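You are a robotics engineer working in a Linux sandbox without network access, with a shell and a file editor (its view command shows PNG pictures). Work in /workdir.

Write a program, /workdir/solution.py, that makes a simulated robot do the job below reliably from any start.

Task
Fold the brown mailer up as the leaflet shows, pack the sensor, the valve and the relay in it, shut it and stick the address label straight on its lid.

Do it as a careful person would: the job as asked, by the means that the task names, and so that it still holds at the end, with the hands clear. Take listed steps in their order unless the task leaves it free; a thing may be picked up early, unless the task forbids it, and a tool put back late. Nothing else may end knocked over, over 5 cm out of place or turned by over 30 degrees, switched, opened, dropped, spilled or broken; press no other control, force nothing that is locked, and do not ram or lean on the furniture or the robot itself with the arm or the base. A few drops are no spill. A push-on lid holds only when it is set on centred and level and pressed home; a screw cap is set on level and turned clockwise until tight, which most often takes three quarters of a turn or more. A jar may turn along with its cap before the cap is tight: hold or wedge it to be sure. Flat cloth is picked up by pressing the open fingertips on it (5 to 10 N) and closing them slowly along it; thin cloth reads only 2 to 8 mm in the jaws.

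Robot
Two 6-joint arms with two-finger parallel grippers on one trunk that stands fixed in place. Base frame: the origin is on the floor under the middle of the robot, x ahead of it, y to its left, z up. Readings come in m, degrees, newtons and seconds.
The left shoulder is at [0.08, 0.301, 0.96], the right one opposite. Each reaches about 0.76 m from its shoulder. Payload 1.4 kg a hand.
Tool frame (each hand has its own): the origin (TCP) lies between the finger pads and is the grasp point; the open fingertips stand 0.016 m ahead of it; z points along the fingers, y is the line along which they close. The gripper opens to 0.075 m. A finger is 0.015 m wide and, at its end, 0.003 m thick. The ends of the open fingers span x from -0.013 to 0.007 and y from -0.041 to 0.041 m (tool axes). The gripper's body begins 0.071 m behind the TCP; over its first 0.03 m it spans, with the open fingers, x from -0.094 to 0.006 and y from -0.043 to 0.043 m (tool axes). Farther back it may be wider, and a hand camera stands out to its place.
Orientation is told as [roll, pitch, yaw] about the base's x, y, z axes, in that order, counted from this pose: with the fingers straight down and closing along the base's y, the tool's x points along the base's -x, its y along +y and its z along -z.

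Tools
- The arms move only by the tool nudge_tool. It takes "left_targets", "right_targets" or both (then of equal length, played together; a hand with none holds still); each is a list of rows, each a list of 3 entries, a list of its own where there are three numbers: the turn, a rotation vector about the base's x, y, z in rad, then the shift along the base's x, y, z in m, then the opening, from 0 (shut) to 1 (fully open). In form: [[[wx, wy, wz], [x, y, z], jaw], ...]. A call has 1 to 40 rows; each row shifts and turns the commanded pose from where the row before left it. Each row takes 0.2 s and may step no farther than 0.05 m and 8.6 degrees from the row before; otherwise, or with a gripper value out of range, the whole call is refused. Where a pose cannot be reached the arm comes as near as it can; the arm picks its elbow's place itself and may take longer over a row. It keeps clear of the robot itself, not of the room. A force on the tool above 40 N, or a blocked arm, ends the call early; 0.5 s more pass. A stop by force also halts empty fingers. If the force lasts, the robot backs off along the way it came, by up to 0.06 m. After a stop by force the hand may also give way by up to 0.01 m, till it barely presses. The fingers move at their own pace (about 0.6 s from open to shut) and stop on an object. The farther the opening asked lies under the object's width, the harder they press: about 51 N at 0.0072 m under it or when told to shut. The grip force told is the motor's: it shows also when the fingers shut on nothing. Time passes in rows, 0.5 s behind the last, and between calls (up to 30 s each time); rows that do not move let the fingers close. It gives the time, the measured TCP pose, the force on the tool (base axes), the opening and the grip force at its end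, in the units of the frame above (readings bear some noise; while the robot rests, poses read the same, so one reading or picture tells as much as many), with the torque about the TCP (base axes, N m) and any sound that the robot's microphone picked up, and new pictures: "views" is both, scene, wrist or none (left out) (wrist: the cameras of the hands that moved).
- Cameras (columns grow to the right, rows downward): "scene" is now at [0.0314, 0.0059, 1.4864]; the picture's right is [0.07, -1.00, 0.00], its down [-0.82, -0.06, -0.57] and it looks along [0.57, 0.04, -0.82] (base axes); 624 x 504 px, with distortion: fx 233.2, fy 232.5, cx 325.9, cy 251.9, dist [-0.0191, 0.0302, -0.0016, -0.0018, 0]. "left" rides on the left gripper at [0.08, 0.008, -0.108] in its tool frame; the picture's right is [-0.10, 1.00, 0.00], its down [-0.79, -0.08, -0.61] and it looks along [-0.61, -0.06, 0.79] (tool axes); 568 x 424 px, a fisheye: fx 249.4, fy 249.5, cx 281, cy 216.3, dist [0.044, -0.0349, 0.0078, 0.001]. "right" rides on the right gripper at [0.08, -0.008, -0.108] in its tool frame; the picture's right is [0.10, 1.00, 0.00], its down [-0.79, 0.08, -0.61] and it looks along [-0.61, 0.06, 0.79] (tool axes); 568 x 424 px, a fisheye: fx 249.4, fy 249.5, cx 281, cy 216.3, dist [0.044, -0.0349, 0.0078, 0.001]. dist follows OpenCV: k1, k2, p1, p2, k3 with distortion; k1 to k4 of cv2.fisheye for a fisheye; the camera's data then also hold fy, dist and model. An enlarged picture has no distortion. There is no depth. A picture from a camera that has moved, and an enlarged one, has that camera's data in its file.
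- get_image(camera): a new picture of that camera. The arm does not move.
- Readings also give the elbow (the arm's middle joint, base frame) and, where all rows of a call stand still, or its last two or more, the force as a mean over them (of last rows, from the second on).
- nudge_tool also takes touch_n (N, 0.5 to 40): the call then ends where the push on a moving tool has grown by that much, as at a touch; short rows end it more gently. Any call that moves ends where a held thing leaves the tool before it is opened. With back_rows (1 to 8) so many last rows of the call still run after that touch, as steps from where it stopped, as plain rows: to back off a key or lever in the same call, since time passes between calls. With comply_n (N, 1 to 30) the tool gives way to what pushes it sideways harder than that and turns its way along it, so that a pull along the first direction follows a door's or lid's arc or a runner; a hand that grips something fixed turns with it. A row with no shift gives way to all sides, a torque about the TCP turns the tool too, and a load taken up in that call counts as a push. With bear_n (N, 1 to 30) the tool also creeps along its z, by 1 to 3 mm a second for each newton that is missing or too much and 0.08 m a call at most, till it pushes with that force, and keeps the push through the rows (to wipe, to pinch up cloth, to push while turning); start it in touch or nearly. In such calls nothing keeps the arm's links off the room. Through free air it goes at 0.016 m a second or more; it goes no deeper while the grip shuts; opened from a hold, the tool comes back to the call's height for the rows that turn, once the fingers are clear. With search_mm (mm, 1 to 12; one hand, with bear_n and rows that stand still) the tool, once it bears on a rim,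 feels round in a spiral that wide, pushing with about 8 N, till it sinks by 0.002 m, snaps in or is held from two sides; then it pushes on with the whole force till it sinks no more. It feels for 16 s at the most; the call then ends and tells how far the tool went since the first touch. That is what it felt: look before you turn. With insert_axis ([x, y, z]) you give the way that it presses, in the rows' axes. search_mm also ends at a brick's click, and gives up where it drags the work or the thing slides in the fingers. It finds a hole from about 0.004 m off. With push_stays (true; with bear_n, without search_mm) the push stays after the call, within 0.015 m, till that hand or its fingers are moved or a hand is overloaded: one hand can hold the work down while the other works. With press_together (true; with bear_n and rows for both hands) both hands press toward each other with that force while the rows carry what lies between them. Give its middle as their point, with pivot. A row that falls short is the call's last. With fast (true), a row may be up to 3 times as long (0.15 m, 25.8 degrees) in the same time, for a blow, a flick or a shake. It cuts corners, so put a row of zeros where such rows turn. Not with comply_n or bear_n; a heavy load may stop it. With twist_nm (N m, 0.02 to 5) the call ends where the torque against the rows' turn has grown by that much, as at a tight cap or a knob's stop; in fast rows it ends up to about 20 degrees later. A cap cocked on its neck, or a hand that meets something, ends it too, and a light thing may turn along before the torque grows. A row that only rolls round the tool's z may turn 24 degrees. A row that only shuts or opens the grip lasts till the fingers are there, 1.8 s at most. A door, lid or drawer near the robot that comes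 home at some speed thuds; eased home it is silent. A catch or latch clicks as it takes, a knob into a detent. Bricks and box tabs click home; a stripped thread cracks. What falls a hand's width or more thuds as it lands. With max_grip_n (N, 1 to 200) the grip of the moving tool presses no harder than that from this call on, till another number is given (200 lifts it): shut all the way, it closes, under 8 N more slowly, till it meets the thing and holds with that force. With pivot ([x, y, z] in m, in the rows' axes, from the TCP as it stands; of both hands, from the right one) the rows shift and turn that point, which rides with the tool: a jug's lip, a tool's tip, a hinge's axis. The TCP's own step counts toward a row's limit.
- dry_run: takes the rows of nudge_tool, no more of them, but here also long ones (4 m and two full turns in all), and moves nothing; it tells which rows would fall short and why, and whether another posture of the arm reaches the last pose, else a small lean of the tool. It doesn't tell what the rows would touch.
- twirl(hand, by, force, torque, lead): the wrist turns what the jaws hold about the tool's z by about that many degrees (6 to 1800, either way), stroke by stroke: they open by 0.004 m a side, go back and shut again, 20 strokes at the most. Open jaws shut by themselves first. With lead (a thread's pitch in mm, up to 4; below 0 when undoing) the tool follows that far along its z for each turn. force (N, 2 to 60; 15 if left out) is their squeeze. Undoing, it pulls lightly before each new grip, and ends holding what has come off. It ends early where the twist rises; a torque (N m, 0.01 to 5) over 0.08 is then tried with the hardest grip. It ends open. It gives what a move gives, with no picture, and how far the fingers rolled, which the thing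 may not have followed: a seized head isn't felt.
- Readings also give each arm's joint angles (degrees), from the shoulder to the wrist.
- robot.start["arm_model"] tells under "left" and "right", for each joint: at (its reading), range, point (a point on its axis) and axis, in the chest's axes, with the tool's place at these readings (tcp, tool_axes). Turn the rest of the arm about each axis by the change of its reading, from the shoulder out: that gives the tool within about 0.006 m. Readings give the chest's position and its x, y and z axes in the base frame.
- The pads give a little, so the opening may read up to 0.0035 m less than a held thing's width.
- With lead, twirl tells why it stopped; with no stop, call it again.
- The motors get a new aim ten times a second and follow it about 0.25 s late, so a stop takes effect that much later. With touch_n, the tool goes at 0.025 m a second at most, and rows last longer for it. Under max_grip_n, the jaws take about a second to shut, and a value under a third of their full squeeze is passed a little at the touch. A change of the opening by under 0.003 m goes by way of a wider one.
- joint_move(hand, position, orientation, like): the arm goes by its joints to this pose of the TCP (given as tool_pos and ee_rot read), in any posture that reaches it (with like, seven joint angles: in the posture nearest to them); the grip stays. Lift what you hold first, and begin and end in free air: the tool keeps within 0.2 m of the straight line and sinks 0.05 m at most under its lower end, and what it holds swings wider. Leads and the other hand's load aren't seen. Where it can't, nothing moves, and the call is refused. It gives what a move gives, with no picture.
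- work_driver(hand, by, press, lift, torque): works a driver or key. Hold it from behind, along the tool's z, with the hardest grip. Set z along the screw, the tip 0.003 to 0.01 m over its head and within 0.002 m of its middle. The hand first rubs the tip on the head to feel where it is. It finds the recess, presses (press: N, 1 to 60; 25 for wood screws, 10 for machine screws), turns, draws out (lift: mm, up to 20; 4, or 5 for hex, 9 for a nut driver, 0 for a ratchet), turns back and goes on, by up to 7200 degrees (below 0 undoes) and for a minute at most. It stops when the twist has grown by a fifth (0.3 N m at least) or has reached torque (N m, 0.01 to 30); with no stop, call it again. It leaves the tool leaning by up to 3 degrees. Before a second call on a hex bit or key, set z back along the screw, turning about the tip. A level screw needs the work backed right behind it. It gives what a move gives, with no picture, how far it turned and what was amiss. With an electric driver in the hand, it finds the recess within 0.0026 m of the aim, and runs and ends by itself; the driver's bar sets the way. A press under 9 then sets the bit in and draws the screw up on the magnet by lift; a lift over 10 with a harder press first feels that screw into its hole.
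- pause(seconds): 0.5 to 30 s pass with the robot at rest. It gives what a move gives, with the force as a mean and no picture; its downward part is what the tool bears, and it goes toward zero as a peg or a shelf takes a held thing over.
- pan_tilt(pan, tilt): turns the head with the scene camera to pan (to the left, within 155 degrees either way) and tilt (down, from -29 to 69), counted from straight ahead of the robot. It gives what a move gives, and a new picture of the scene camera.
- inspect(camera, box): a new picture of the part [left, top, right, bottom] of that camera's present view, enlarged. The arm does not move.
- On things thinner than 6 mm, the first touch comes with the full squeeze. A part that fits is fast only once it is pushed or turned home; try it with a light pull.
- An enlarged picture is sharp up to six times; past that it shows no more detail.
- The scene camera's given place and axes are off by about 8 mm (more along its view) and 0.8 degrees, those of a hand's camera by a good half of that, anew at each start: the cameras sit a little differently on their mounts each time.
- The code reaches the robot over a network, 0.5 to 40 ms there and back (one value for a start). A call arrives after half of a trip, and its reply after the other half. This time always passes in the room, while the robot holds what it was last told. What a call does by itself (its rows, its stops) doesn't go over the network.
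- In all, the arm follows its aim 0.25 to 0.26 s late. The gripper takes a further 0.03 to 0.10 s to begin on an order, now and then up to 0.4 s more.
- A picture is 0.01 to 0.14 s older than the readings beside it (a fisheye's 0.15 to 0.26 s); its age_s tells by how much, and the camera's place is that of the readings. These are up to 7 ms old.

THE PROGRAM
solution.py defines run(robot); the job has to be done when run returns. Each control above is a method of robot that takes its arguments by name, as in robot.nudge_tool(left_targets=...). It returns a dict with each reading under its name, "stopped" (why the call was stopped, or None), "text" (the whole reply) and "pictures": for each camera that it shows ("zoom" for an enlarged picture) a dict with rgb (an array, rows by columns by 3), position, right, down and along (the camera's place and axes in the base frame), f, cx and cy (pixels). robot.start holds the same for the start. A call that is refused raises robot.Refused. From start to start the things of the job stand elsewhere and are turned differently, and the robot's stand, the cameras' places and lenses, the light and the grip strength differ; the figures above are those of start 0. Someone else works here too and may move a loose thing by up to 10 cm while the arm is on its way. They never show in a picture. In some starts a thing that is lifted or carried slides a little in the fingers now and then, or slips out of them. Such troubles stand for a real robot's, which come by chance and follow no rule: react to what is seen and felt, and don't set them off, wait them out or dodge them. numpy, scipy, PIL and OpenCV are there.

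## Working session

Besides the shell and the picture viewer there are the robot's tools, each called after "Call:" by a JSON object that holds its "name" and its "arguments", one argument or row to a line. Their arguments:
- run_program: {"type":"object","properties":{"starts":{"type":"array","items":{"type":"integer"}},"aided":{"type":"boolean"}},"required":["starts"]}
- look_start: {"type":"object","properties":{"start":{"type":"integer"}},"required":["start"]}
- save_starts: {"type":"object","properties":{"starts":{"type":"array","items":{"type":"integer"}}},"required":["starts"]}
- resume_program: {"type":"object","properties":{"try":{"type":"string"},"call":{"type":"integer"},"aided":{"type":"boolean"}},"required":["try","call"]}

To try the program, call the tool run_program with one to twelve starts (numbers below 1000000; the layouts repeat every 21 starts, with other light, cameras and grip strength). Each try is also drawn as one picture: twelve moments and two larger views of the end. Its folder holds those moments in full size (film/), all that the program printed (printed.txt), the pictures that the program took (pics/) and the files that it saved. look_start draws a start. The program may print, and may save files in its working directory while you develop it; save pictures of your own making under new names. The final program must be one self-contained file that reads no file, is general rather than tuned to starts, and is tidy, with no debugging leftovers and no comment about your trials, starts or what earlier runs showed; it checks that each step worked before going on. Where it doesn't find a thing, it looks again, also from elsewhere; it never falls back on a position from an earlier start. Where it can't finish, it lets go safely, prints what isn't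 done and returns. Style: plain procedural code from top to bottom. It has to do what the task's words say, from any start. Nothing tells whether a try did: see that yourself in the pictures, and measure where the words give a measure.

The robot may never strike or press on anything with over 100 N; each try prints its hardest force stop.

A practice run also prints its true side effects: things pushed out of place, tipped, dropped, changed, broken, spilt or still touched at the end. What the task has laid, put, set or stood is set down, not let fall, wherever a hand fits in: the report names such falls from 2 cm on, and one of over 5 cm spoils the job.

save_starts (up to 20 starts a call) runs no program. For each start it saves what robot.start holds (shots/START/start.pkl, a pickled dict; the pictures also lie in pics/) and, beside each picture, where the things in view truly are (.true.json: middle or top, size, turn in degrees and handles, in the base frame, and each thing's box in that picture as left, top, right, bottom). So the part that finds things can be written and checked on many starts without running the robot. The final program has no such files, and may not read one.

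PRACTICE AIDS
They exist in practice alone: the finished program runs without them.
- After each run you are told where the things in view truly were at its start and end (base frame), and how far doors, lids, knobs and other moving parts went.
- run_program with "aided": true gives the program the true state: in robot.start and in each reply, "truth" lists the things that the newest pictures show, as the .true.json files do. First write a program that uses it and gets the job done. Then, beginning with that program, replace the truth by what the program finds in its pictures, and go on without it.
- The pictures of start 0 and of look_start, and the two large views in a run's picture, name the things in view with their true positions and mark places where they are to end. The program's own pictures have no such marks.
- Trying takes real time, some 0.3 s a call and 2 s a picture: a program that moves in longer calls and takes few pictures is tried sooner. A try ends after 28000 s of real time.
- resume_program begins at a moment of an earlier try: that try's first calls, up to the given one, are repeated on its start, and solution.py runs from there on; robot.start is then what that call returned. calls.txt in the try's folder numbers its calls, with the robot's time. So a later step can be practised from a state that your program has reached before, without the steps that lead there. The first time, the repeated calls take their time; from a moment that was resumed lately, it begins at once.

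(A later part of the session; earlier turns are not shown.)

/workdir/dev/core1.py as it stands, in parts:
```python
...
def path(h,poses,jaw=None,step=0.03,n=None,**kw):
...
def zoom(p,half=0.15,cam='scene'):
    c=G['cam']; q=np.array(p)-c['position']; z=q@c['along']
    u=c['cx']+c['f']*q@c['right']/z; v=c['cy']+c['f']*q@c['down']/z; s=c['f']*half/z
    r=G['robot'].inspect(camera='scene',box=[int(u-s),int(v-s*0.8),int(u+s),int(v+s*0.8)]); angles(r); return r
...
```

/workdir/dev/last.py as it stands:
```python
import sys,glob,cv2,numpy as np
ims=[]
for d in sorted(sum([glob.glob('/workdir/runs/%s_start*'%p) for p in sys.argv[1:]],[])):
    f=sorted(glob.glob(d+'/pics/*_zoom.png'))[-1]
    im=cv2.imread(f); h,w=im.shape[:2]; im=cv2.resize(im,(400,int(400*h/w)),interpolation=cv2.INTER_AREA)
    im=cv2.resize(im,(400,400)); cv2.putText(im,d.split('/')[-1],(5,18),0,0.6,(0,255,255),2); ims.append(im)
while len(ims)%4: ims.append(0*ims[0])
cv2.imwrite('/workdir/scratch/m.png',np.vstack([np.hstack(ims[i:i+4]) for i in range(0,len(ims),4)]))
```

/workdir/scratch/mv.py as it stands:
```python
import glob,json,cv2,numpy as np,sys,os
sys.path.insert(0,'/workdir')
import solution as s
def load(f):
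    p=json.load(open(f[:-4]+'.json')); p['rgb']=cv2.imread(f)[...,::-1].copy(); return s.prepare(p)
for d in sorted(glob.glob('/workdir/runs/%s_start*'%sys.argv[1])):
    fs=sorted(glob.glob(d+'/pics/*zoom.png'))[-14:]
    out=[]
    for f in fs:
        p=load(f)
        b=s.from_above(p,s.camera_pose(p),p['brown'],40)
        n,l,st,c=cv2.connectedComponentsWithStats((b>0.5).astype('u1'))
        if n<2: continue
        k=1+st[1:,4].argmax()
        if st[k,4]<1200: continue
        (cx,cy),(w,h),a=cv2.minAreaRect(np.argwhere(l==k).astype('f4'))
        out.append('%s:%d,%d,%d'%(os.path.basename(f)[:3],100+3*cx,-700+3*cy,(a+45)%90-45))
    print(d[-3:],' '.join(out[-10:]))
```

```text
truly, at the end (base frame, m): brown mailer middle [0.41, -0.017, 0.741], turned -94.0 degrees; address label middle [0.405, -0.037, 0.806], turned -93.0 degrees; brown mailer right wall top middle [0.403, -0.107, 0.807], turned to 88.5 degrees (shut 90.0, open 0.0); brown mailer right front ear middle [0.37, -0.105, 0.773], turned to 89.5 degrees (shut 90.0, open 0.0); brown mailer right outer wall middle [0.403, -0.111, 0.774], turned to 89.6 degrees (shut 90.0, open 0.0); brown mailer right inner wall middle [0.403, -0.103, 0.775], turned to 90.9 degrees (shut 90.0, open 0.0); brown mailer right lid wing middle [0.406, -0.099, 0.78], turned to 90.6 degrees (shut 90.0, open 0.0); brown mailer left wall top middle [0.417, 0.073, 0.807], turned to 87.9 degrees (shut 90.0, open 0.0); brown mailer left front ear middle [0.384, 0.075, 0.773], turned to 89.5 degrees (shut 90.0, open 0.0); brown mailer left outer wall middle [0.417, 0.076, 0.774], turned to 89.6 degrees (shut 90.0, open 0.0); brown mailer left inner wall middle [0.416, 0.069, 0.775], turned to 91.4 degrees (shut 90.0, open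 0.0); label feeder middle [0.623, -0.387, 0.777], turned -112.0 degrees; brown mailer left lid wing middle [0.418, 0.065, 0.78], turned to 89.2 degrees (shut 90.0, open 0.0); brown mailer front wall middle [0.351, -0.013, 0.774], turned to 89.7 degrees (shut 90.0, open 0.0); brown mailer lid middle [0.411, -0.017, 0.804], turned to 92.3 degrees (shut 90.0, open 0.0); brown mailer tuck flap middle [0.354, -0.013, 0.773], turned to 87.2 degrees (shut 90.0, open 0.0)
truly, parts that move: brown mailer left inner wall turns from 90 (shut) to 0 (open) degrees: 0 at the start, 0 to 111.7 on the way, 91.4 at the end; brown mailer left wall top turns from 90 (shut) to 0 (open) degrees: 0 at the start, 0 to 99.2 on the way, 87.9 at the end; brown mailer left outer wall turns from 90 (shut) to 0 (open) degrees: -0 at the start, -0 to 90.4 on the way, 89.6 at the end; brown mailer left front ear turns from 90 (shut) to 0 (open) degrees: -0 at the start, -78.8 to 172 on the way, 89.5 at the end; brown mailer left back ear turns from 90 (shut) to 0 (open) degrees: 0 at the start, 0 to 172 on the way, 89.5 at the end; brown mailer front wall turns from 90 (shut) to 0 (open) degrees: 0 at the start, 0 to 161.7 on the way, 89.7 at the end; brown mailer left lid wing turns from 90 (shut) to 0 (open) degrees: 0 at the start, 0 to 172 on the way, 89.2 at the end; brown mailer back wall turns from 90 (shut) to 0 (open) degrees: -0 at the start, -1.1 to 91.2 on the way, 90 at the end
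The label lies 4 mm and 1.0 degrees off its place.
The mailer is folded, packed, shut and labelled.

start 329: the program ran to its end; ended at 1059 s after 553 calls; force stops 1, the hardest at 40 N; side effects: none; picture: runs/084_start329/film.png
truly, at the start (base frame, m): brown mailer middle [0.447, -0.108, 0.741], turned 44.0 degrees; sensor middle [0.609, 0.274, 0.748], turned 51.0 degrees; brown mailer inside top [0.444, -0.105, 0.743], turned 44.0 degrees; valve middle [0.401, 0.317, 0.749], turned -56.0 degrees; relay middle [0.31, 0.216, 0.75], turned 101.0 degrees; address label middle [0.462, -0.415, 0.815], turned -70.0 degrees; brown mailer left back ear middle [0.3, -0.123, 0.741], turned to 0.0 degrees (shut 90.0, open 0.0); brown mailer tuck flap middle [0.261, 0.085, 0.741], turned to -0.0 degrees (shut 90.0, open 0.0); brown mailer left lid wing middle [0.244, -0.05, 0.741], turned to 0.0 degrees (shut 90.0, open 0.0); brown mailer right lid wing middle [0.397, 0.097, 0.741], turned to 0.0 degrees (shut 90.0, open 0.0); brown mailer back wall middle [0.383, -0.042, 0.741], turned to -0.0 degrees (shut 90.0, open 0.0); brown mailer lid middle [0.321, 0.023, 0.741], turned to -0.0 degrees (shut 90.0, open 0.0); brown mailer left outer wall middle [0.356, -0.195, 0.741], turned to -0.0 degrees (shut 90.0, open 0.0); brown mailer left wall top middle [0.33, -0.22, 0.741], turned to 0.0 degrees (shut 90.0, open 0.0); brown mailer left inner wall middle [0.304, -0.244, 0.741], turned to 0.0 degrees (shut 90.0, open 0.0); brown mailer right back ear middle [0.468, 0.038, 0.741], turned to 0.0 degrees (shut 90.0, open 0.0)
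truly, at the end (base frame, m): brown mailer middle [0.394, -0.021, 0.741], turned -87.0 degrees; address label middle [0.396, -0.04, 0.806], turned -85.0 degrees; label feeder middle [0.497, -0.402, 0.777], turned -70.0 degrees; brown mailer right wall top middle [0.399, -0.111, 0.807], turned to 87.9 degrees (shut 90.0, open 0.0); brown mailer right outer wall middle [0.4, -0.114, 0.774], turned to 89.6 degrees (shut 90.0, open 0.0); brown mailer right inner wall middle [0.399, -0.107, 0.775], turned to 91.5 degrees (shut 90.0, open 0.0); brown mailer right lid wing middle [0.405, -0.102, 0.78], turned to 91.2 degrees (shut 90.0, open 0.0); brown mailer right back ear middle [0.434, -0.109, 0.774], turned to 89.5 degrees (shut 90.0, open 0.0); brown mailer left wall top middle [0.389, 0.069, 0.807], turned to 86.2 degrees (shut 90.0, open 0.0); brown mailer left front ear middle [0.356, 0.067, 0.773], turned to 89.5 degrees (shut 90.0, open 0.0); brown mailer left outer wall middle [0.389, 0.073, 0.774], turned to 89.6 degrees (shut 90.0, open 0.0); brown mailer left inner wall middle [0.389, 0.066, 0.775], turned to 93.2 degrees (shut 90.0, open 0.0); brown mailer left lid wing middle [0.395, 0.062, 0.78], turned to 89.2 degrees (shut 90.0, open 0.0); brown mailer left back ear middle [0.423, 0.071, 0.774], turned to 89.7 degrees (shut 90.0, open 0.0); brown mailer front wall middle [0.335, -0.024, 0.774], turned to 90.2 degrees (shut 90.0, open 0.0); brown mailer tuck flap middle [0.34, -0.024, 0.773], turned to 83.4 degrees (shut 90.0, open 0.0)
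truly, parts that move: brown mailer left back ear turns from 90 (shut) to 0 (open) degrees: 0 at the start, -0.1 to 172 on the way, 89.7 at the end; brown mailer tuck flap turns from 90 (shut) to 0 (open) degrees: -0 at the start, -0 to 120 on the way, 83.4 at the end; brown mailer left lid wing turns from 90 (shut) to 0 (open) degrees: 0 at the start, 0 to 172 on the way, 89.2 at the end; brown mailer right lid wing turns from 90 (shut) to 0 (open) degrees: 0 at the start, 0 to 172 on the way, 91.2 at the end; brown mailer back wall turns from 90 (shut) to 0 (open) degrees: -0 at the start, -0.3 to 91.2 on the way, 86.5 at the end; brown mailer lid turns from 90 (shut) to 0 (open) degrees: -0 at the start, -23.5 to 98.1 on the way, 95.7 at the end; brown mailer left outer wall turns from 90 (shut) to 0 (open) degrees: -0 at the start, -0 to 90.4 on the way, 89.6 at the end; brown mailer left wall top turns from 90 (shut) to 0 (open) degrees: 0 at the start, 0 to 99.1 on the way, 86.2 at the end
The label lies 4 mm and 1.2 degrees off its place.
The mailer is folded, packed, shut and labelled.

start 332: the program ran to its end; ended at 994 s after 526 calls; force stops 0; side effects: none; picture: runs/084_start332/film.png
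truly, at the start (base frame, m): brown mailer middle [0.429, -0.166, 0.741], turned -92.0 degrees; sensor middle [0.44, 0.187, 0.748], turned -90.0 degrees; brown mailer inside top [0.433, -0.166, 0.743], turned -92.0 degrees; valve middle [0.559, 0.115, 0.749], turned 114.0 degrees; relay middle [0.601, 0.203, 0.75], turned 156.0 degrees; address label middle [0.492, -0.49, 0.815], turned -105.0 degrees; brown mailer right front ear middle [0.335, -0.278, 0.741], turned to -0.0 degrees (shut 90.0, open 0.0); brown mailer front wall middle [0.338, -0.162, 0.741], turned to 0.0 degrees (shut 90.0, open 0.0); brown mailer right outer wall middle [0.424, -0.292, 0.741], turned to -0.0 degrees (shut 90.0, open 0.0); brown mailer right wall top middle [0.423, -0.327, 0.741], turned to 0.0 degrees (shut 90.0, open 0.0); brown mailer right inner wall middle [0.422, -0.363, 0.741], turned to 0.0 degrees (shut 90.0, open 0.0); brown mailer left front ear middle [0.344, -0.046, 0.741], turned to -0.0 degrees (shut 90.0, open 0.0); brown mailer right back ear middle [0.515, -0.285, 0.741], turned to 0.0 degrees (shut 90.0, open 0.0); brown mailer back wall middle [0.521, -0.169, 0.741], turned to -0.0 degrees (shut 90.0, open 0.0); brown mailer left outer wall middle [0.434, -0.04, 0.741], turned to -0.0 degrees (shut 90.0, open 0.0); brown mailer left wall top middle [0.436, -0.004, 0.741], turned to 0.0 degrees (shut 90.0, open 0.0)
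truly, at the end (base frame, m): brown mailer middle [0.408, -0.023, 0.741], turned -90.0 degrees; address label middle [0.408, -0.043, 0.806], turned -90.0 degrees; label feeder middle [0.529, -0.5, 0.777], turned -105.0 degrees; brown mailer right wall top middle [0.409, -0.114, 0.807], turned to 88.4 degrees (shut 90.0, open 0.0); brown mailer right outer wall middle [0.409, -0.117, 0.774], turned to 89.6 degrees (shut 90.0, open 0.0); brown mailer right inner wall middle [0.409, -0.11, 0.775], turned to 90.9 degrees (shut 90.0, open 0.0); brown mailer right lid wing middle [0.414, -0.105, 0.78], turned to 91.1 degrees (shut 90.0, open 0.0); brown mailer right back ear middle [0.443, -0.113, 0.774], turned to 89.5 degrees (shut 90.0, open 0.0); brown mailer left wall top middle [0.408, 0.067, 0.807], turned to 88.3 degrees (shut 90.0, open 0.0); brown mailer left outer wall middle [0.408, 0.07, 0.774], turned to 89.6 degrees (shut 90.0, open 0.0); brown mailer left inner wall middle [0.408, 0.063, 0.775], turned to 91.1 degrees (shut 90.0, open 0.0); brown mailer left lid wing middle [0.413, 0.058, 0.78], turned to 90.4 degrees (shut 90.0, open 0.0); brown mailer left back ear middle [0.442, 0.067, 0.774], turned to 89.8 degrees (shut 90.0, open 0.0); brown mailer front wall middle [0.35, -0.024, 0.774], turned to 91.1 degrees (shut 90.0, open 0.0); brown mailer tuck flap middle [0.354, -0.024, 0.773], turned to 84.8 degrees (shut 90.0, open 0.0); brown mailer lid middle [0.413, -0.023, 0.804], turned to 94.5 degrees (shut 90.0, open 0.0)
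truly, parts that move: brown mailer right front ear turns from 90 (shut) to 0 (open) degrees: -0 at the start, -78.2 to 172 on the way, 89.5 at the end; brown mailer front wall turns from 90 (shut) to 0 (open) degrees: 0 at the start, 0 to 161.4 on the way, 91.1 at the end; brown mailer right outer wall turns from 90 (shut) to 0 (open) degrees: -0 at the start, -0 to 90.4 on the way, 89.6 at the end; brown mailer right wall top turns from 90 (shut) to 0 (open) degrees: 0 at the start, 0 to 91.1 on the way, 88.4 at the end; brown mailer right inner wall turns from 90 (shut) to 0 (open) degrees: 0 at the start, 0 to 108.1 on the way, 90.9 at the end; brown mailer left front ear turns from 90 (shut) to 0 (open) degrees: -0 at the start, -78.2 to 172 on the way, 89.5 at the end; brown mailer right back ear turns from 90 (shut) to 0 (open) degrees: 0 at the start, 0 to 172 on the way, 89.5 at the end; brown mailer back wall turns from 90 (shut) to 0 (open) degrees: -0 at the start, -0.3 to 91.2 on the way, 87.8 at the end
The label lies 4 mm and 0.4 degrees off its place.
The mailer is folded, packed, shut and labelled.

start 334: the program ran to its end; ended at 967 s after 504 calls; force stops 0; side effects: none; picture: runs/084_start334/film.png
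truly, at the start (base frame, m): brown mailer middle [0.46, -0.156, 0.741], turned -88.0 degrees; sensor middle [0.573, 0.171, 0.748], turned 71.0 degrees; brown mailer inside top [0.464, -0.156, 0.743], turned -88.0 degrees; valve middle [0.648, 0.069, 0.749], turned -2.0 degrees; relay middle [0.541, 0.284, 0.75], turned 4.0 degrees; address label middle [0.656, -0.424, 0.815], turned -116.0 degrees; brown mailer right front ear middle [0.373, -0.275, 0.741], turned to -0.0 degrees (shut 90.0, open 0.0); brown mailer front wall middle [0.369, -0.158, 0.741], turned to 0.0 degrees (shut 90.0, open 0.0); brown mailer right outer wall middle [0.464, -0.282, 0.741], turned to -0.0 degrees (shut 90.0, open 0.0); brown mailer right wall top middle [0.465, -0.317, 0.741], turned to 0.0 degrees (shut 90.0, open 0.0); brown mailer left inner wall middle [0.454, 0.041, 0.741], turned to 0.0 degrees (shut 90.0, open 0.0); brown mailer left front ear middle [0.366, -0.042, 0.741], turned to -0.0 degrees (shut 90.0, open 0.0); brown mailer left wall top middle [0.455, 0.006, 0.741], turned to 0.0 degrees (shut 90.0, open 0.0); brown mailer right inner wall middle [0.466, -0.353, 0.741], turned to 0.0 degrees (shut 90.0, open 0.0); brown mailer left outer wall middle [0.456, -0.03, 0.741], turned to -0.0 degrees (shut 90.0, open 0.0); brown mailer right back ear middle [0.553, -0.269, 0.741], turned to 0.0 degrees (shut 90.0, open 0.0)
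truly, at the end (base frame, m): brown mailer middle [0.409, -0.023, 0.741], turned -91.0 degrees; address label middle [0.409, -0.046, 0.806], turned -90.0 degrees; brown mailer right wall top middle [0.407, -0.113, 0.807], turned to 88.1 degrees (shut 90.0, open 0.0); brown mailer right outer wall middle [0.407, -0.117, 0.774], turned to 89.6 degrees (shut 90.0, open 0.0); brown mailer right inner wall middle [0.407, -0.109, 0.775], turned to 91.2 degrees (shut 90.0, open 0.0); brown mailer right lid wing middle [0.412, -0.104, 0.78], turned to 91.6 degrees (shut 90.0, open 0.0); brown mailer right back ear middle [0.441, -0.114, 0.774], turned to 89.5 degrees (shut 90.0, open 0.0); brown mailer left wall top middle [0.41, 0.067, 0.807], turned to 87.8 degrees (shut 90.0, open 0.0); brown mailer left outer wall middle [0.41, 0.071, 0.774], turned to 89.6 degrees (shut 90.0, open 0.0); brown mailer left inner wall middle [0.41, 0.063, 0.775], turned to 91.6 degrees (shut 90.0, open 0.0); brown mailer left lid wing middle [0.414, 0.059, 0.78], turned to 90.0 degrees (shut 90.0, open 0.0); brown mailer left back ear middle [0.444, 0.066, 0.774], turned to 89.8 degrees (shut 90.0, open 0.0); brown mailer front wall middle [0.35, -0.022, 0.774], turned to 91.1 degrees (shut 90.0, open 0.0); brown mailer tuck flap middle [0.354, -0.022, 0.773], turned to 85.0 degrees (shut 90.0, open 0.0); brown mailer lid middle [0.413, -0.023, 0.804], turned to 94.3 degrees (shut 90.0, open 0.0)
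truly, parts that move: brown mailer right front ear turns from 90 (shut) to 0 (open) degrees: -0 at the start, -78.8 to 172 on the way, 89.5 at the end; brown mailer front wall turns from 90 (shut) to 0 (open) degrees: 0 at the start, 0 to 161.7 on the way, 91.1 at the end; brown mailer right outer wall turns from 90 (shut) to 0 (open) degrees: -0 at the start, -0 to 90.4 on the way, 89.6 at the end; brown mailer right wall top turns from 90 (shut) to 0 (open) degrees: 0 at the start, 0 to 89.8 on the way, 88.1 at the end; brown mailer left inner wall turns from 90 (shut) to 0 (open) degrees: 0 at the start, 0 to 104.8 on the way, 91.6 at the end; brown mailer left front ear turns from 90 (shut) to 0 (open) degrees: -0 at the start, -78.8 to 172 on the way, 89.5 at the end; brown mailer left wall top turns from 90 (shut) to 0 (open) degrees: 0 at the start, 0 to 99.2 on the way, 87.8 at the end; brown mailer right inner wall turns from 90 (shut) to 0 (open) degrees: 0 at the start, 0 to 109.4 on the way, 91.2 at the end
The label lies 5 mm and 0.5 degrees off its place.
The mailer is folded, packed, shut and labelled.

start 330: the program ran to its end; ended at 1003 s after 529 calls; force stops 0; side effects: none; picture: runs/084_start330/film.png
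truly, at the start (base frame, m): brown mailer middle [0.411, -0.156, 0.741], turned -68.0 degrees; sensor middle [0.393, 0.136, 0.748], turned 171.0 degrees; brown mailer inside top [0.414, -0.154, 0.743], turned -68.0 degrees; valve middle [0.575, 0.208, 0.749], turned 137.0 degrees; relay middle [0.764, 0.19, 0.75], turned 121.0 degrees; address label middle [0.589, -0.462, 0.815], turned -63.0 degrees; brown mailer front wall middle [0.326, -0.189, 0.741], turned to 0.0 degrees (shut 90.0, open 0.0); brown mailer right front ear middle [0.369, -0.297, 0.741], turned to -0.0 degrees (shut 90.0, open 0.0); brown mailer left front ear middle [0.284, -0.081, 0.741], turned to -0.0 degrees (shut 90.0, open 0.0); brown mailer right outer wall middle [0.457, -0.273, 0.741], turned to -0.0 degrees (shut 90.0, open 0.0); brown mailer left outer wall middle [0.364, -0.038, 0.741], turned to -0.0 degrees (shut 90.0, open 0.0); brown mailer back wall middle [0.496, -0.122, 0.741], turned to -0.0 degrees (shut 90.0, open 0.0); brown mailer right wall top middle [0.47, -0.306, 0.741], turned to 0.0 degrees (shut 90.0, open 0.0); brown mailer left wall top middle [0.351, -0.005, 0.741], turned to 0.0 degrees (shut 90.0, open 0.0); brown mailer right back ear middle [0.537, -0.231, 0.741], turned to 0.0 degrees (shut 90.0, open 0.0); brown mailer left back ear middle [0.452, -0.014, 0.741], turned to 0.0 degrees (shut 90.0, open 0.0)
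truly, at the end (base frame, m): brown mailer middle [0.403, -0.013, 0.741], turned -90.0 degrees; address label middle [0.403, -0.034, 0.806], turned -88.0 degrees; brown mailer right wall top middle [0.403, -0.103, 0.807], turned to 86.8 degrees (shut 90.0, open 0.0); brown mailer right outer wall middle [0.403, -0.106, 0.774], turned to 89.6 degrees (shut 90.0, open 0.0); brown mailer right inner wall middle [0.403, -0.099, 0.775], turned to 92.6 degrees (shut 90.0, open 0.0); brown mailer right lid wing middle [0.407, -0.094, 0.78], turned to 91.0 degrees (shut 90.0, open 0.0); brown mailer left wall top middle [0.403, 0.077, 0.807], turned to 87.2 degrees (shut 90.0, open 0.0); brown mailer left outer wall middle [0.403, 0.081, 0.774], turned to 89.6 degrees (shut 90.0, open 0.0); brown mailer left inner wall middle [0.403, 0.074, 0.775], turned to 92.2 degrees (shut 90.0, open 0.0); brown mailer left lid wing middle [0.406, 0.07, 0.78], turned to 89.2 degrees (shut 90.0, open 0.0); label feeder middle [0.623, -0.444, 0.777], turned -63.0 degrees; brown mailer front wall middle [0.345, -0.013, 0.774], turned to 91.1 degrees (shut 90.0, open 0.0); brown mailer tuck flap middle [0.348, -0.013, 0.773], turned to 85.7 degrees (shut 90.0, open 0.0); brown mailer lid middle [0.406, -0.013, 0.804], turned to 93.7 degrees (shut 90.0, open 0.0)
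truly, parts that move: brown mailer front wall turns from 90 (shut) to 0 (open) degrees: 0 at the start, 0 to 161.7 on the way, 91.1 at the end; brown mailer right front ear turns from 90 (shut) to 0 (open) degrees: -0 at the start, -78.8 to 172 on the way, 89.5 at the end; brown mailer left front ear turns from 90 (shut) to 0 (open) degrees: -0 at the start, -78.8 to 172 on the way, 89.5 at the end; brown mailer right outer wall turns from 90 (shut) to 0 (open) degrees: -0 at the start, -0 to 90.4 on the way, 89.6 at the end; brown mailer left outer wall turns from 90 (shut) to 0 (open) degrees: -0 at the start, -0 to 90.4 on the way, 89.6 at the end; brown mailer back wall turns from 90 (shut) to 0 (open) degrees: -0 at the start, -0.4 to 91.2 on the way, 88.6 at the end; brown mailer right wall top turns from 90 (shut) to 0 (open) degrees: 0 at the start, 0 to 90.1 on the way, 86.8 at the end; brown mailer left wall top turns from 90 (shut) to 0 (open) degrees: 0 at the start, 0 to 99.1 on the way, 87.2 at the end
The label lies 4 mm and 1.4 degrees off its place.
The mailer is folded, packed, shut and labelled.

start 318: the program ran to its end; ended at 1038 s after 535 calls; force stops 0; side effects: none; picture: runs/084_start318/film.png
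truly, at the start (base frame, m): brown mailer middle [0.54, -0.035, 0.742], turned 41.0 degrees; sensor middle [0.515, 0.316, 0.748], turned 94.0 degrees; brown mailer inside top [0.537, -0.032, 0.743], turned 41.0 degrees; valve middle [0.604, 0.206, 0.749], turned 36.0 degrees; relay middle [0.438, 0.277, 0.75], turned 106.0 degrees; address label middle [0.356, -0.446, 0.815], turned -78.0 degrees; brown mailer left inner wall middle [0.39, -0.163, 0.742], turned to 0.0 degrees (shut 90.0, open 0.0); brown mailer left wall top middle [0.417, -0.14, 0.741], turned to 0.0 degrees (shut 90.0, open 0.0); brown mailer left back ear middle [0.393, -0.042, 0.742], turned to -0.0 degrees (shut 90.0, open 0.0); brown mailer left outer wall middle [0.444, -0.117, 0.742], turned to -0.0 degrees (shut 90.0, open 0.0); brown mailer left lid wing middle [0.341, 0.034, 0.742], turned to 0.1 degrees (shut 90.0, open 0.0); brown mailer left front ear middle [0.51, -0.179, 0.742], turned to -0.0 degrees (shut 90.0, open 0.0); brown mailer back wall middle [0.48, 0.034, 0.742], turned to -0.0 degrees (shut 90.0, open 0.0); brown mailer lid middle [0.422, 0.103, 0.742], turned to 0.0 degrees (shut 90.0, open 0.0); brown mailer tuck flap middle [0.366, 0.168, 0.742], turned to 0.0 degrees (shut 90.0, open 0.0); brown mailer front wall middle [0.599, -0.105, 0.742], turned to 0.0 degrees (shut 90.0, open 0.0)
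truly, at the end (base frame, m): brown mailer middle [0.408, -0.022, 0.741], turned -95.0 degrees; address label middle [0.405, -0.042, 0.806], turned -94.0 degrees; label feeder middle [0.392, -0.438, 0.777], turned -79.0 degrees; brown mailer right wall top middle [0.401, -0.112, 0.807], turned to 87.6 degrees (shut 90.0, open 0.0); brown mailer right outer wall middle [0.4, -0.115, 0.774], turned to 89.6 degrees (shut 90.0, open 0.0); brown mailer right inner wall middle [0.401, -0.108, 0.775], turned to 91.8 degrees (shut 90.0, open 0.0); brown mailer right lid wing middle [0.405, -0.104, 0.78], turned to 90.7 degrees (shut 90.0, open 0.0); brown mailer left wall top middle [0.416, 0.068, 0.807], turned to 86.8 degrees (shut 90.0, open 0.0); brown mailer left outer wall middle [0.417, 0.071, 0.774], turned to 89.6 degrees (shut 90.0, open 0.0); brown mailer left inner wall middle [0.416, 0.064, 0.775], turned to 92.5 degrees (shut 90.0, open 0.0); brown mailer left lid wing middle [0.419, 0.06, 0.78], turned to 89.2 degrees (shut 90.0, open 0.0); brown mailer lid middle [0.411, -0.022, 0.804], turned to 93.4 degrees (shut 90.0, open 0.0); brown mailer front wall middle [0.35, -0.017, 0.774], turned to 91.1 degrees (shut 90.0, open 0.0); brown mailer tuck flap middle [0.354, -0.017, 0.773], turned to 86.0 degrees (shut 90.0, open 0.0)
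truly, parts that move: brown mailer left inner wall turns from 90 (shut) to 0 (open) degrees: 0 at the start, 0 to 108.9 on the way, 92.5 at the end; brown mailer left wall top turns from 90 (shut) to 0 (open) degrees: 0 at the start, -0.1 to 98.8 on the way, 86.8 at the end; brown mailer left back ear turns from 90 (shut) to 0 (open) degrees: -0 at the start, -0 to 172 on the way, 89.5 at the end; brown mailer left outer wall turns from 90 (shut) to 0 (open) degrees: -0 at the start, -0 to 90.4 on the way, 89.6 at the end; brown mailer left lid wing turns from 90 (shut) to 0 (open) degrees: 0.1 at the start, 0.1 to 172 on the way, 89.2 at the end; brown mailer left front ear turns from 90 (shut) to 0 (open) degrees: -0 at the start, -78.8 to 172 on the way, 89.5 at the end; brown mailer back wall turns from 90 (shut) to 0 (open) degrees: -0 at the start, -0.7 to 91.2 on the way, 88.9 at the end; brown mailer lid turns from 90 (shut) to 0 (open) degrees: 0 at the start, -19.6 to 93.5 on the way, 93.4 at the end
The label lies 4 mm and 0.8 degrees off its place.
The mailer is folded, packed, shut and labelled.

start 319: the program ran to its end; ended at 1035 s after 553 calls; force stops 0; side effects: none; picture: runs/084_start319/film.png
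truly, at the start (base frame, m): brown mailer middle [0.434, -0.101, 0.741], turned -83.0 degrees; sensor middle [0.366, 0.317, 0.748], turned -36.0 degrees; brown mailer inside top [0.437, -0.1, 0.743], turned -83.0 degrees; valve middle [0.311, 0.195, 0.749], turned -79.0 degrees; relay middle [0.608, 0.121, 0.75], turned 1.0 degrees; address label middle [0.576, -0.438, 0.815], turned -63.0 degrees; brown mailer right front ear middle [0.359, -0.227, 0.741], turned to -0.0 degrees (shut 90.0, open 0.0); brown mailer front wall middle [0.343, -0.112, 0.741], turned to 0.0 degrees (shut 90.0, open 0.0); brown mailer right outer wall middle [0.449, -0.226, 0.741], turned to -0.0 degrees (shut 90.0, open 0.0); brown mailer right wall top middle [0.454, -0.261, 0.741], turned to 0.0 degrees (shut 90.0, open 0.0); brown mailer right inner wall middle [0.458, -0.296, 0.741], turned to 0.0 degrees (shut 90.0, open 0.0); brown mailer left front ear middle [0.329, 0.003, 0.741], turned to -0.0 degrees (shut 90.0, open 0.0); brown mailer left inner wall middle [0.409, 0.095, 0.741], turned to 0.0 degrees (shut 90.0, open 0.0); brown mailer right back ear middle [0.538, -0.205, 0.741], turned to 0.0 degrees (shut 90.0, open 0.0); brown mailer back wall middle [0.524, -0.089, 0.741], turned to -0.0 degrees (shut 90.0, open 0.0); brown mailer left wall top middle [0.413, 0.06, 0.741], turned to 0.0 degrees (shut 90.0, open 0.0)
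truly, at the end (base frame, m): brown mailer middle [0.383, -0.022, 0.741], turned -88.0 degrees; address label middle [0.384, -0.048, 0.806], turned -87.0 degrees; brown mailer right wall top middle [0.386, -0.113, 0.806], turned to 94.3 degrees (shut 90.0, open 0.0); brown mailer right outer wall middle [0.386, -0.116, 0.774], turned to 89.6 degrees (shut 90.0, open 0.0); brown mailer left wall top middle [0.381, 0.068, 0.807], turned to 87.9 degrees (shut 90.0, open 0.0); brown mailer right inner wall middle [0.385, -0.109, 0.774], turned to 85.0 degrees (shut 90.0, open 0.0); brown mailer right lid wing middle [0.389, -0.103, 0.78], turned to 92.0 degrees (shut 90.0, open 0.0); brown mailer left outer wall middle [0.381, 0.071, 0.774], turned to 89.6 degrees (shut 90.0, open 0.0); brown mailer right back ear middle [0.419, -0.112, 0.773], turned to 89.5 degrees (shut 90.0, open 0.0); brown mailer left inner wall middle [0.381, 0.064, 0.775], turned to 91.5 degrees (shut 90.0, open 0.0); brown mailer left lid wing middle [0.385, 0.06, 0.78], turned to 89.1 degrees (shut 90.0, open 0.0); label feeder middle [0.61, -0.42, 0.777], turned -63.0 degrees; brown mailer front wall middle [0.325, -0.024, 0.774], turned to 91.0 degrees (shut 90.0, open 0.0); brown mailer tuck flap middle [0.328, -0.024, 0.773], turned to 85.6 degrees (shut 90.0, open 0.0); brown mailer lid middle [0.386, -0.022, 0.804], turned to 93.8 degrees (shut 90.0, open 0.0)
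truly, parts that move: brown mailer right front ear turns from 90 (shut) to 0 (open) degrees: -0 at the start, -78.2 to 172 on the way, 89.5 at the end; brown mailer front wall turns from 90 (shut) to 0 (open) degrees: 0 at the start, 0 to 161.4 on the way, 91 at the end; brown mailer right outer wall turns from 90 (shut) to 0 (open) degrees: -0 at the start, -0 to 90.5 on the way, 89.6 at the end; brown mailer right wall top turns from 90 (shut) to 0 (open) degrees: 0 at the start, 0 to 94.8 on the way, 94.3 at the end; brown mailer right inner wall turns from 90 (shut) to 0 (open) degrees: 0 at the start, -0.1 to 111.8 on the way, 85 at the end; brown mailer left front ear turns from 90 (shut) to 0 (open) degrees: -0 at the start, -78.2 to 172 on the way, 89.5 at the end; brown mailer left inner wall turns from 90 (shut) to 0 (open) degrees: 0 at the start, 0 to 103.2 on the way, 91.5 at the end; brown mailer right back ear turns from 90 (shut) to 0 (open) degrees: 0 at the start, 0 to 172 on the way, 89.5 at the end
The label lies 8 mm and 1.3 degrees off its place.
The mailer is folded, packed, shut and labelled.
```

```bash
cd /workdir; python3 scratch/mv.py 084 | awk '{print $1,$(NF-4),$(NF-3),$(NF-1)}'; python3 dev/last.py 084; cp scratch/m.png scratch/m1.png; cat > dev/inside.py <<'E'
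"inside.py RUN : the last close view into the open, packed box of each try"
import glob,json,cv2,numpy as np,sys
sys.path.insert(0,'/workdir/scratch')
I=[]
for d in sorted(glob.glob('/workdir/runs/%s_start*'%sys.argv[1])):
    fs=[f for f in sorted(glob.glob(d+'/pics/*zoom.png')) if 1230<json.load(open(f[:-4]+'.json'))['f']<1420]
    i=cv2.imread(fs[-1]); h,w=i.shape[:2]; i=i[int(h*.2):int(h*.78),int(w*.2):int(w*.8)]
    i=cv2.resize(np.clip(i*(235/np.percentile(i,85)),0,255).astype('u1'),(400,310)); cv2.putText(i,d[-3:],(5,20),0,0.6,(0,0,255),2); I.append(i)
I+=[I[0]*0]*(-len(I)%4); cv2.imwrite('/workdir/scratch/m.png',np.vstack([np.hstack(I[i:i+4]) for i in range(0,len(I),4)]))
E
python3 dev/inside.py 084
```

```text
316 486:420,0,-6 504:419,1,-6 528:420,0,-6
318 547:405,-16,-5 565:404,-17,-5 589:404,-17,-5
319 564:378,-23,2 582:377,-22,0 607:377,-22,0
320 531:418,-14,-2 549:417,-14,-1 574:418,-15,-2
322 491:414,0,0 509:415,2,0 534:414,-1,0
323 540:409,-17,-2 558:409,-17,-1 582:409,-18,-1
326 524:390,-8,-2 542:390,-6,-3 567:390,-6,-3
328 548:405,-34,-3 566:405,-34,-4 590:406,-35,-4
329 564:392,-14,4 582:391,-15,3 607:392,-15,3
330 542:401,-20,0 560:401,-20,0 583:401,-20,0
332 538:404,-29,0 556:404,-29,0 580:404,-30,2
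334 514:403,-35,0 532:402,-34,-1 556:402,-34,-1
```

View /workdir/scratch/m1.png

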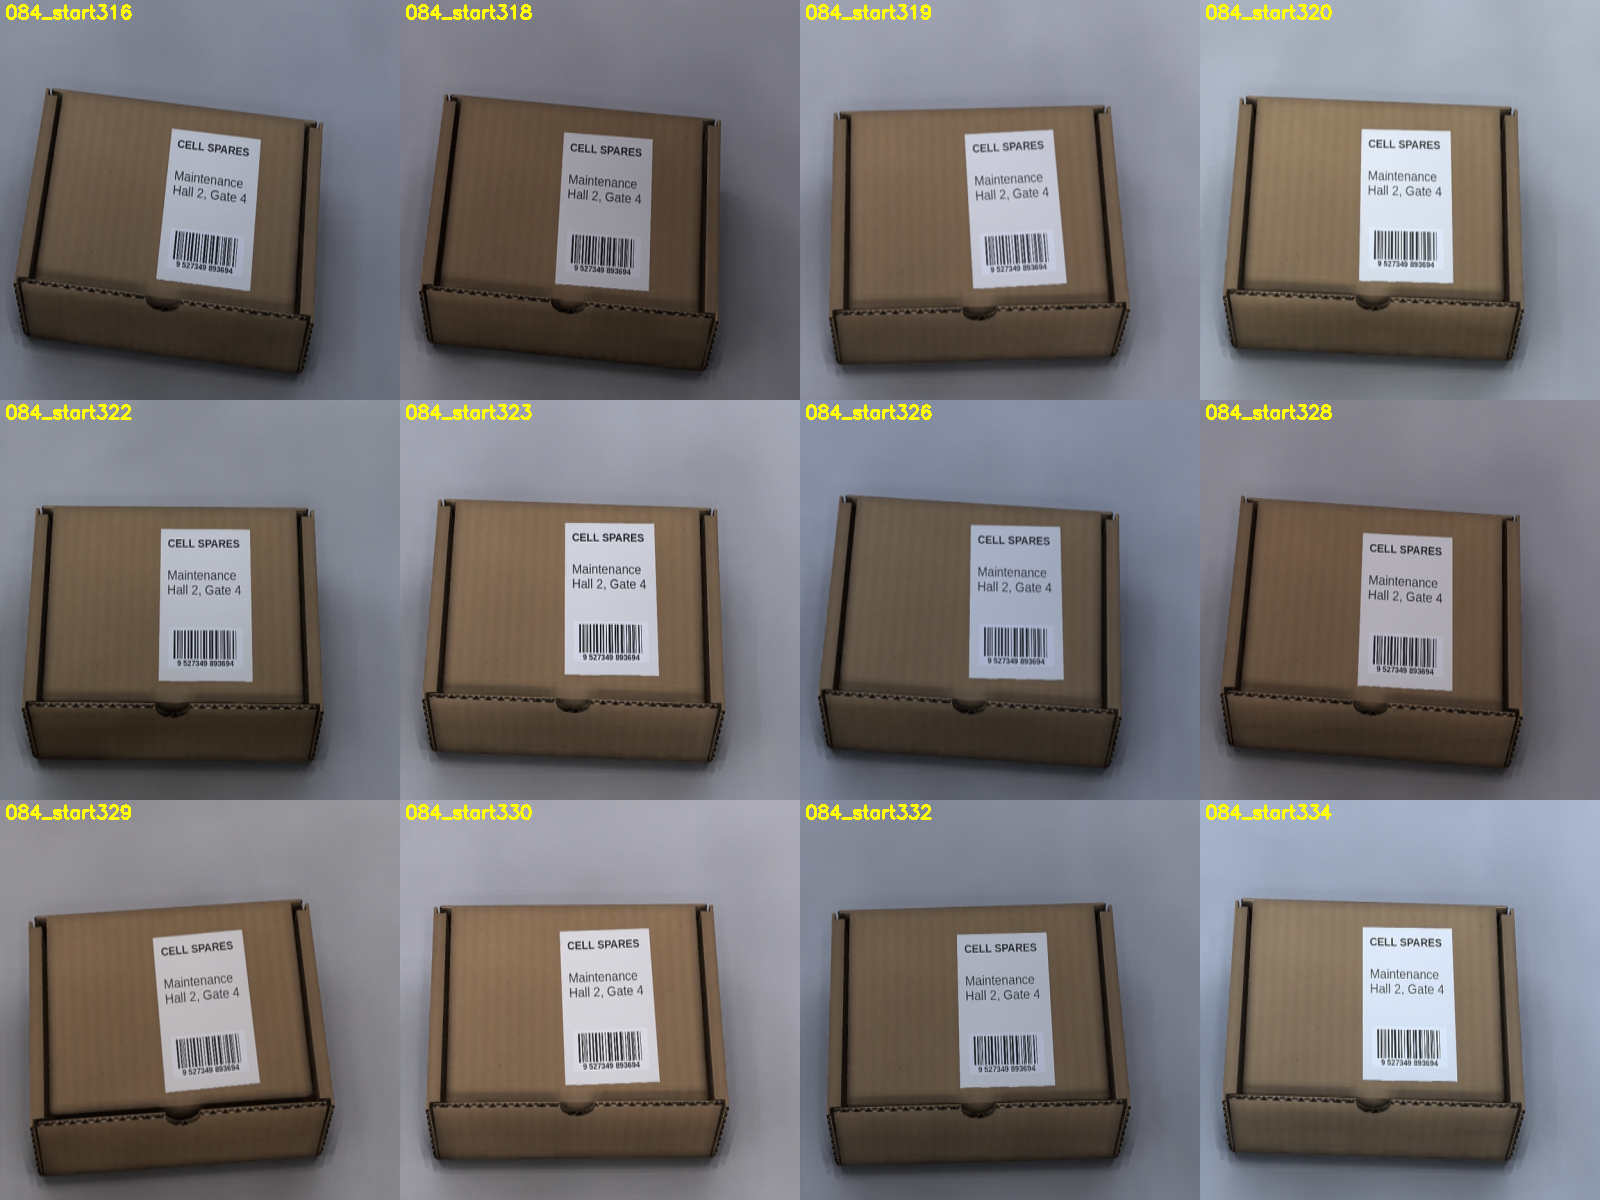

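View /workdir/scratch/m.png

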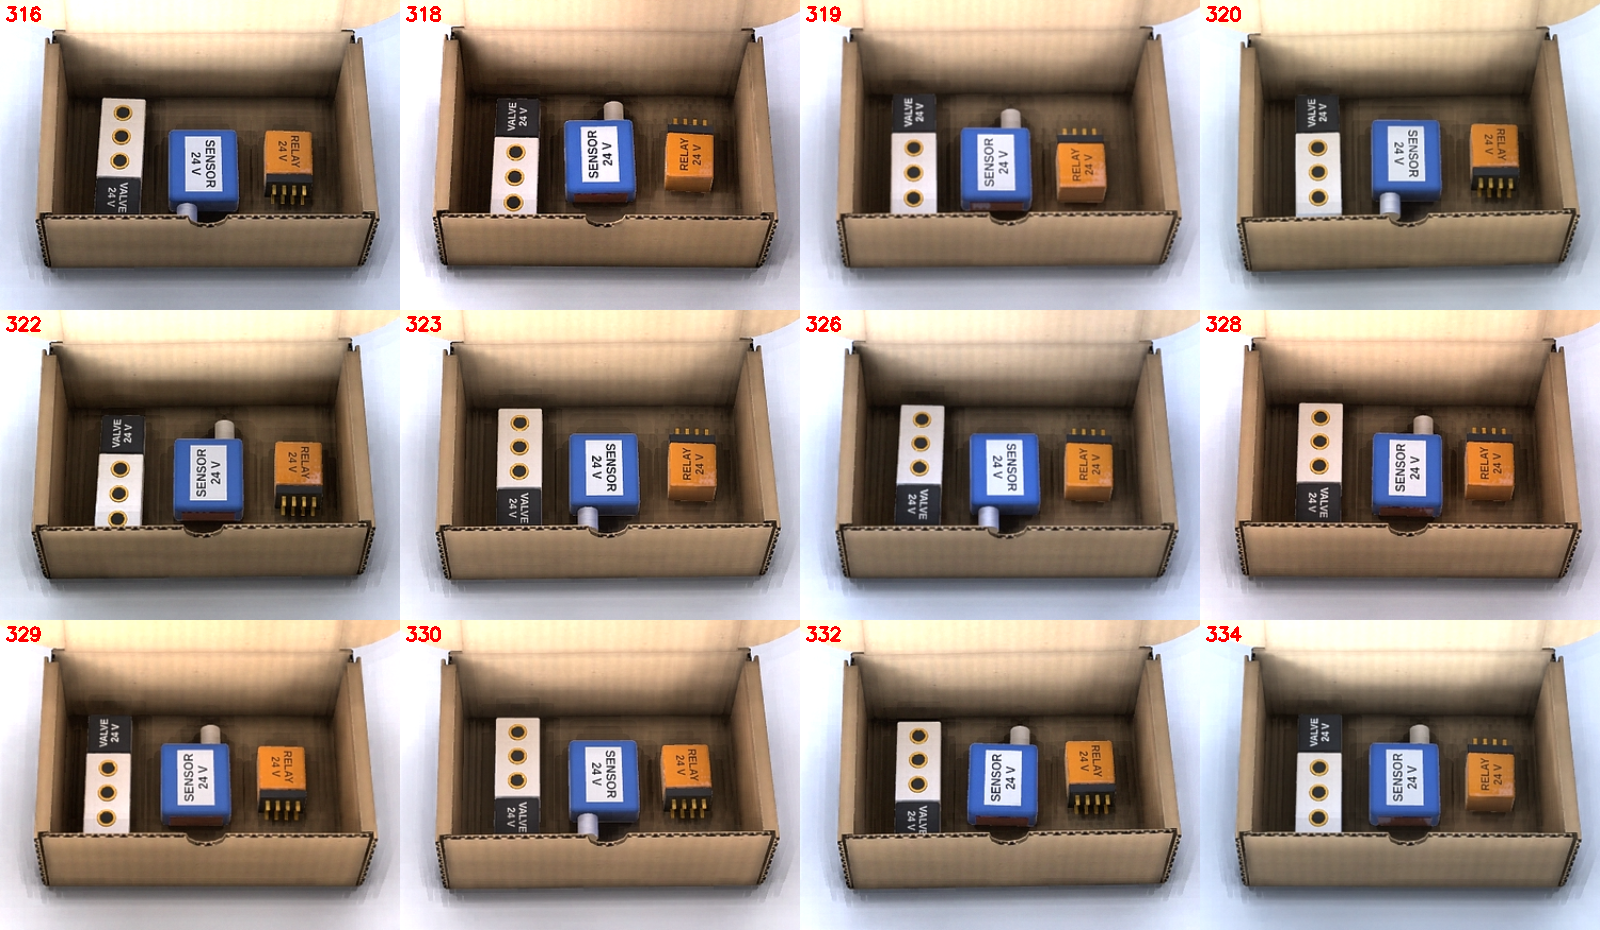

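```bash
cd /workdir; ls scratch/*.png | head -60; grep -h "down l\|packed" runs/083_start*/dbg.txt | sed 's/rot \[[^]]*\]//; s/|.*//' | awk '{print}' | cut -c1-200 | grep -A1 "at \[ *-\?[0-5]\?[0-9]\."
```

```text
scratch/all.png
scratch/leaf.png
scratch/m.png
scratch/m1.png
scratch/rect.png
scratch/rect_raw.png
[256] down l at [-49.2   7.5  22.4] miss [-1.2 -0.5  2.1]  F [ 1.4 -1.6  4.9] gap 26.3 grip 52
[263] packed valve True (array([-56.4,   4.7]), 90) [('v', [-55.0, 4.0, 12.0], 89, 0)] 
[278] down l at [49.8  8.1 24. ] miss [1.8 2.1 3.7]  F [-2.  -0.6  1.7] gap 27.3 grip 51
[285] packed relay True (array([49.1,  3.8]), 87) [('v', [-56.0, 4.0, 12.0], 89, 0), ('r', [49.0, 4.0, 13.0], 88, 0)] 
[301] down l at [-0.   5.3 17.5] miss [-0.  -0.7  1. ]  F [ 0.  -1.1  2.6] gap 41.1 grip 51
[308] packed sensor True (array([-2.8,  1.5]), -90) [('v', [-56.0, 4.0, 12.0], 89, 0), ('r', [48.0, 4.0, 13.0], 88, 0), ('s', [-2.0, 6.0, 11.0], 90, 0)] 
--
[327] down l at [-50.1   8.1  23.4] miss [-2.1  0.1  3.1]  F [ 3.  -1.7  8. ] gap 26.3 grip 55
[334] packed valve True (array([-54.2,   6. ]), 90) [('v', [-54.0, 4.0, 12.0], 90, 0)] 
[349] down l at [51.   7.4 24.9] miss [3.  1.4 4.6]  F [-2.5 -2.3  0.9] gap 27.1 grip 55
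[356] packed relay True (array([54.2, 11. ]), 87) [('v', [-53.0, 4.0, 12.0], 90, 0), ('r', [55.0, 12.0, 13.0], 90, 0)] 
[371] down l at [-2.5  5.4 17.8] miss [-2.5 -0.6  1.3]  F [0.4 0.7 5.8] gap 40.9 grip 55
[378] packed sensor True (array([-3. ,  3.4]), -90) [('v', [-54.0, 3.0, 12.0], 90, 0), ('r', [54.0, 12.0, 13.0], 90, 0), ('s', [-2.0, 9.0, 11.0], 90, 0)] 
--
[324] down l at [-48.1   6.6  22.5] miss [-0.1 -1.4  2.2]  F [ 0.8 -1.8  3.2] gap 26.4 grip 53
[331] packed valve True (array([-53.8,   6. ]), 90) [('v', [-54.0, 5.0, 12.0], 90, 0)] 
[346] down l at [51.7  8.9 25.5] miss [3.7 2.9 5.2]  F [-2.7 -1.7  1.3] gap 27.1 grip 53
[353] packed relay True (array([48. , 11.1]), 93) [('v', [-54.0, 5.0, 12.0], 90, 0), ('r', [48.0, 14.0, 13.0], 90, 0)] 
[380] down l at [ 0.5  6.  18. ] miss [0.5 0.  1.5]  F [-0.5 -1.6  3.2] gap 41.1 grip 53
[387] packed sensor True (array([-3. , 10.5]), -90) [('v', [-54.0, 5.0, 12.0], 90, 0), ('r', [48.0, 14.0, 13.0], 90, 0), ('s', [-3.0, 17.0, 11.0], 91, 0)] 
--
[288] down l at [-49.7   7.2  24.3] miss [-1.7 -0.8  4. ]  F [ 0.9 -2.4  4.5] gap 26.5 grip 54
[295] packed valve True (array([-50.6,   7.9]), -90) [('v', [-51.0, 6.0, 12.0], -93, 0)] 
--
[339] down l at [48.9  6.2 23.4] miss [0.9 0.2 3.1]  F [-2.4 -2.7  1.7] gap 27.2 grip 54
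[346] packed relay True (array([51.1,  9. ]), -87) [('v', [-51.0, 6.0, 12.0], -93, 0), ('r', [51.0, 4.0, 13.0], -90, 0)] 
[360] down l at [ 2.2  7.  19.8] miss [2.2 1.  3.3]  F [ 0.7 -1.   2.5] gap 41.1 grip 54
[367] packed sensor True (array([3.6, 5.9]), -90) [('v', [-51.0, 6.0, 12.0], -93, 0), ('r', [51.0, 4.0, 13.0], -90, 0), ('s', [3.0, -3.0, 11.0], -92, 0)] 
```

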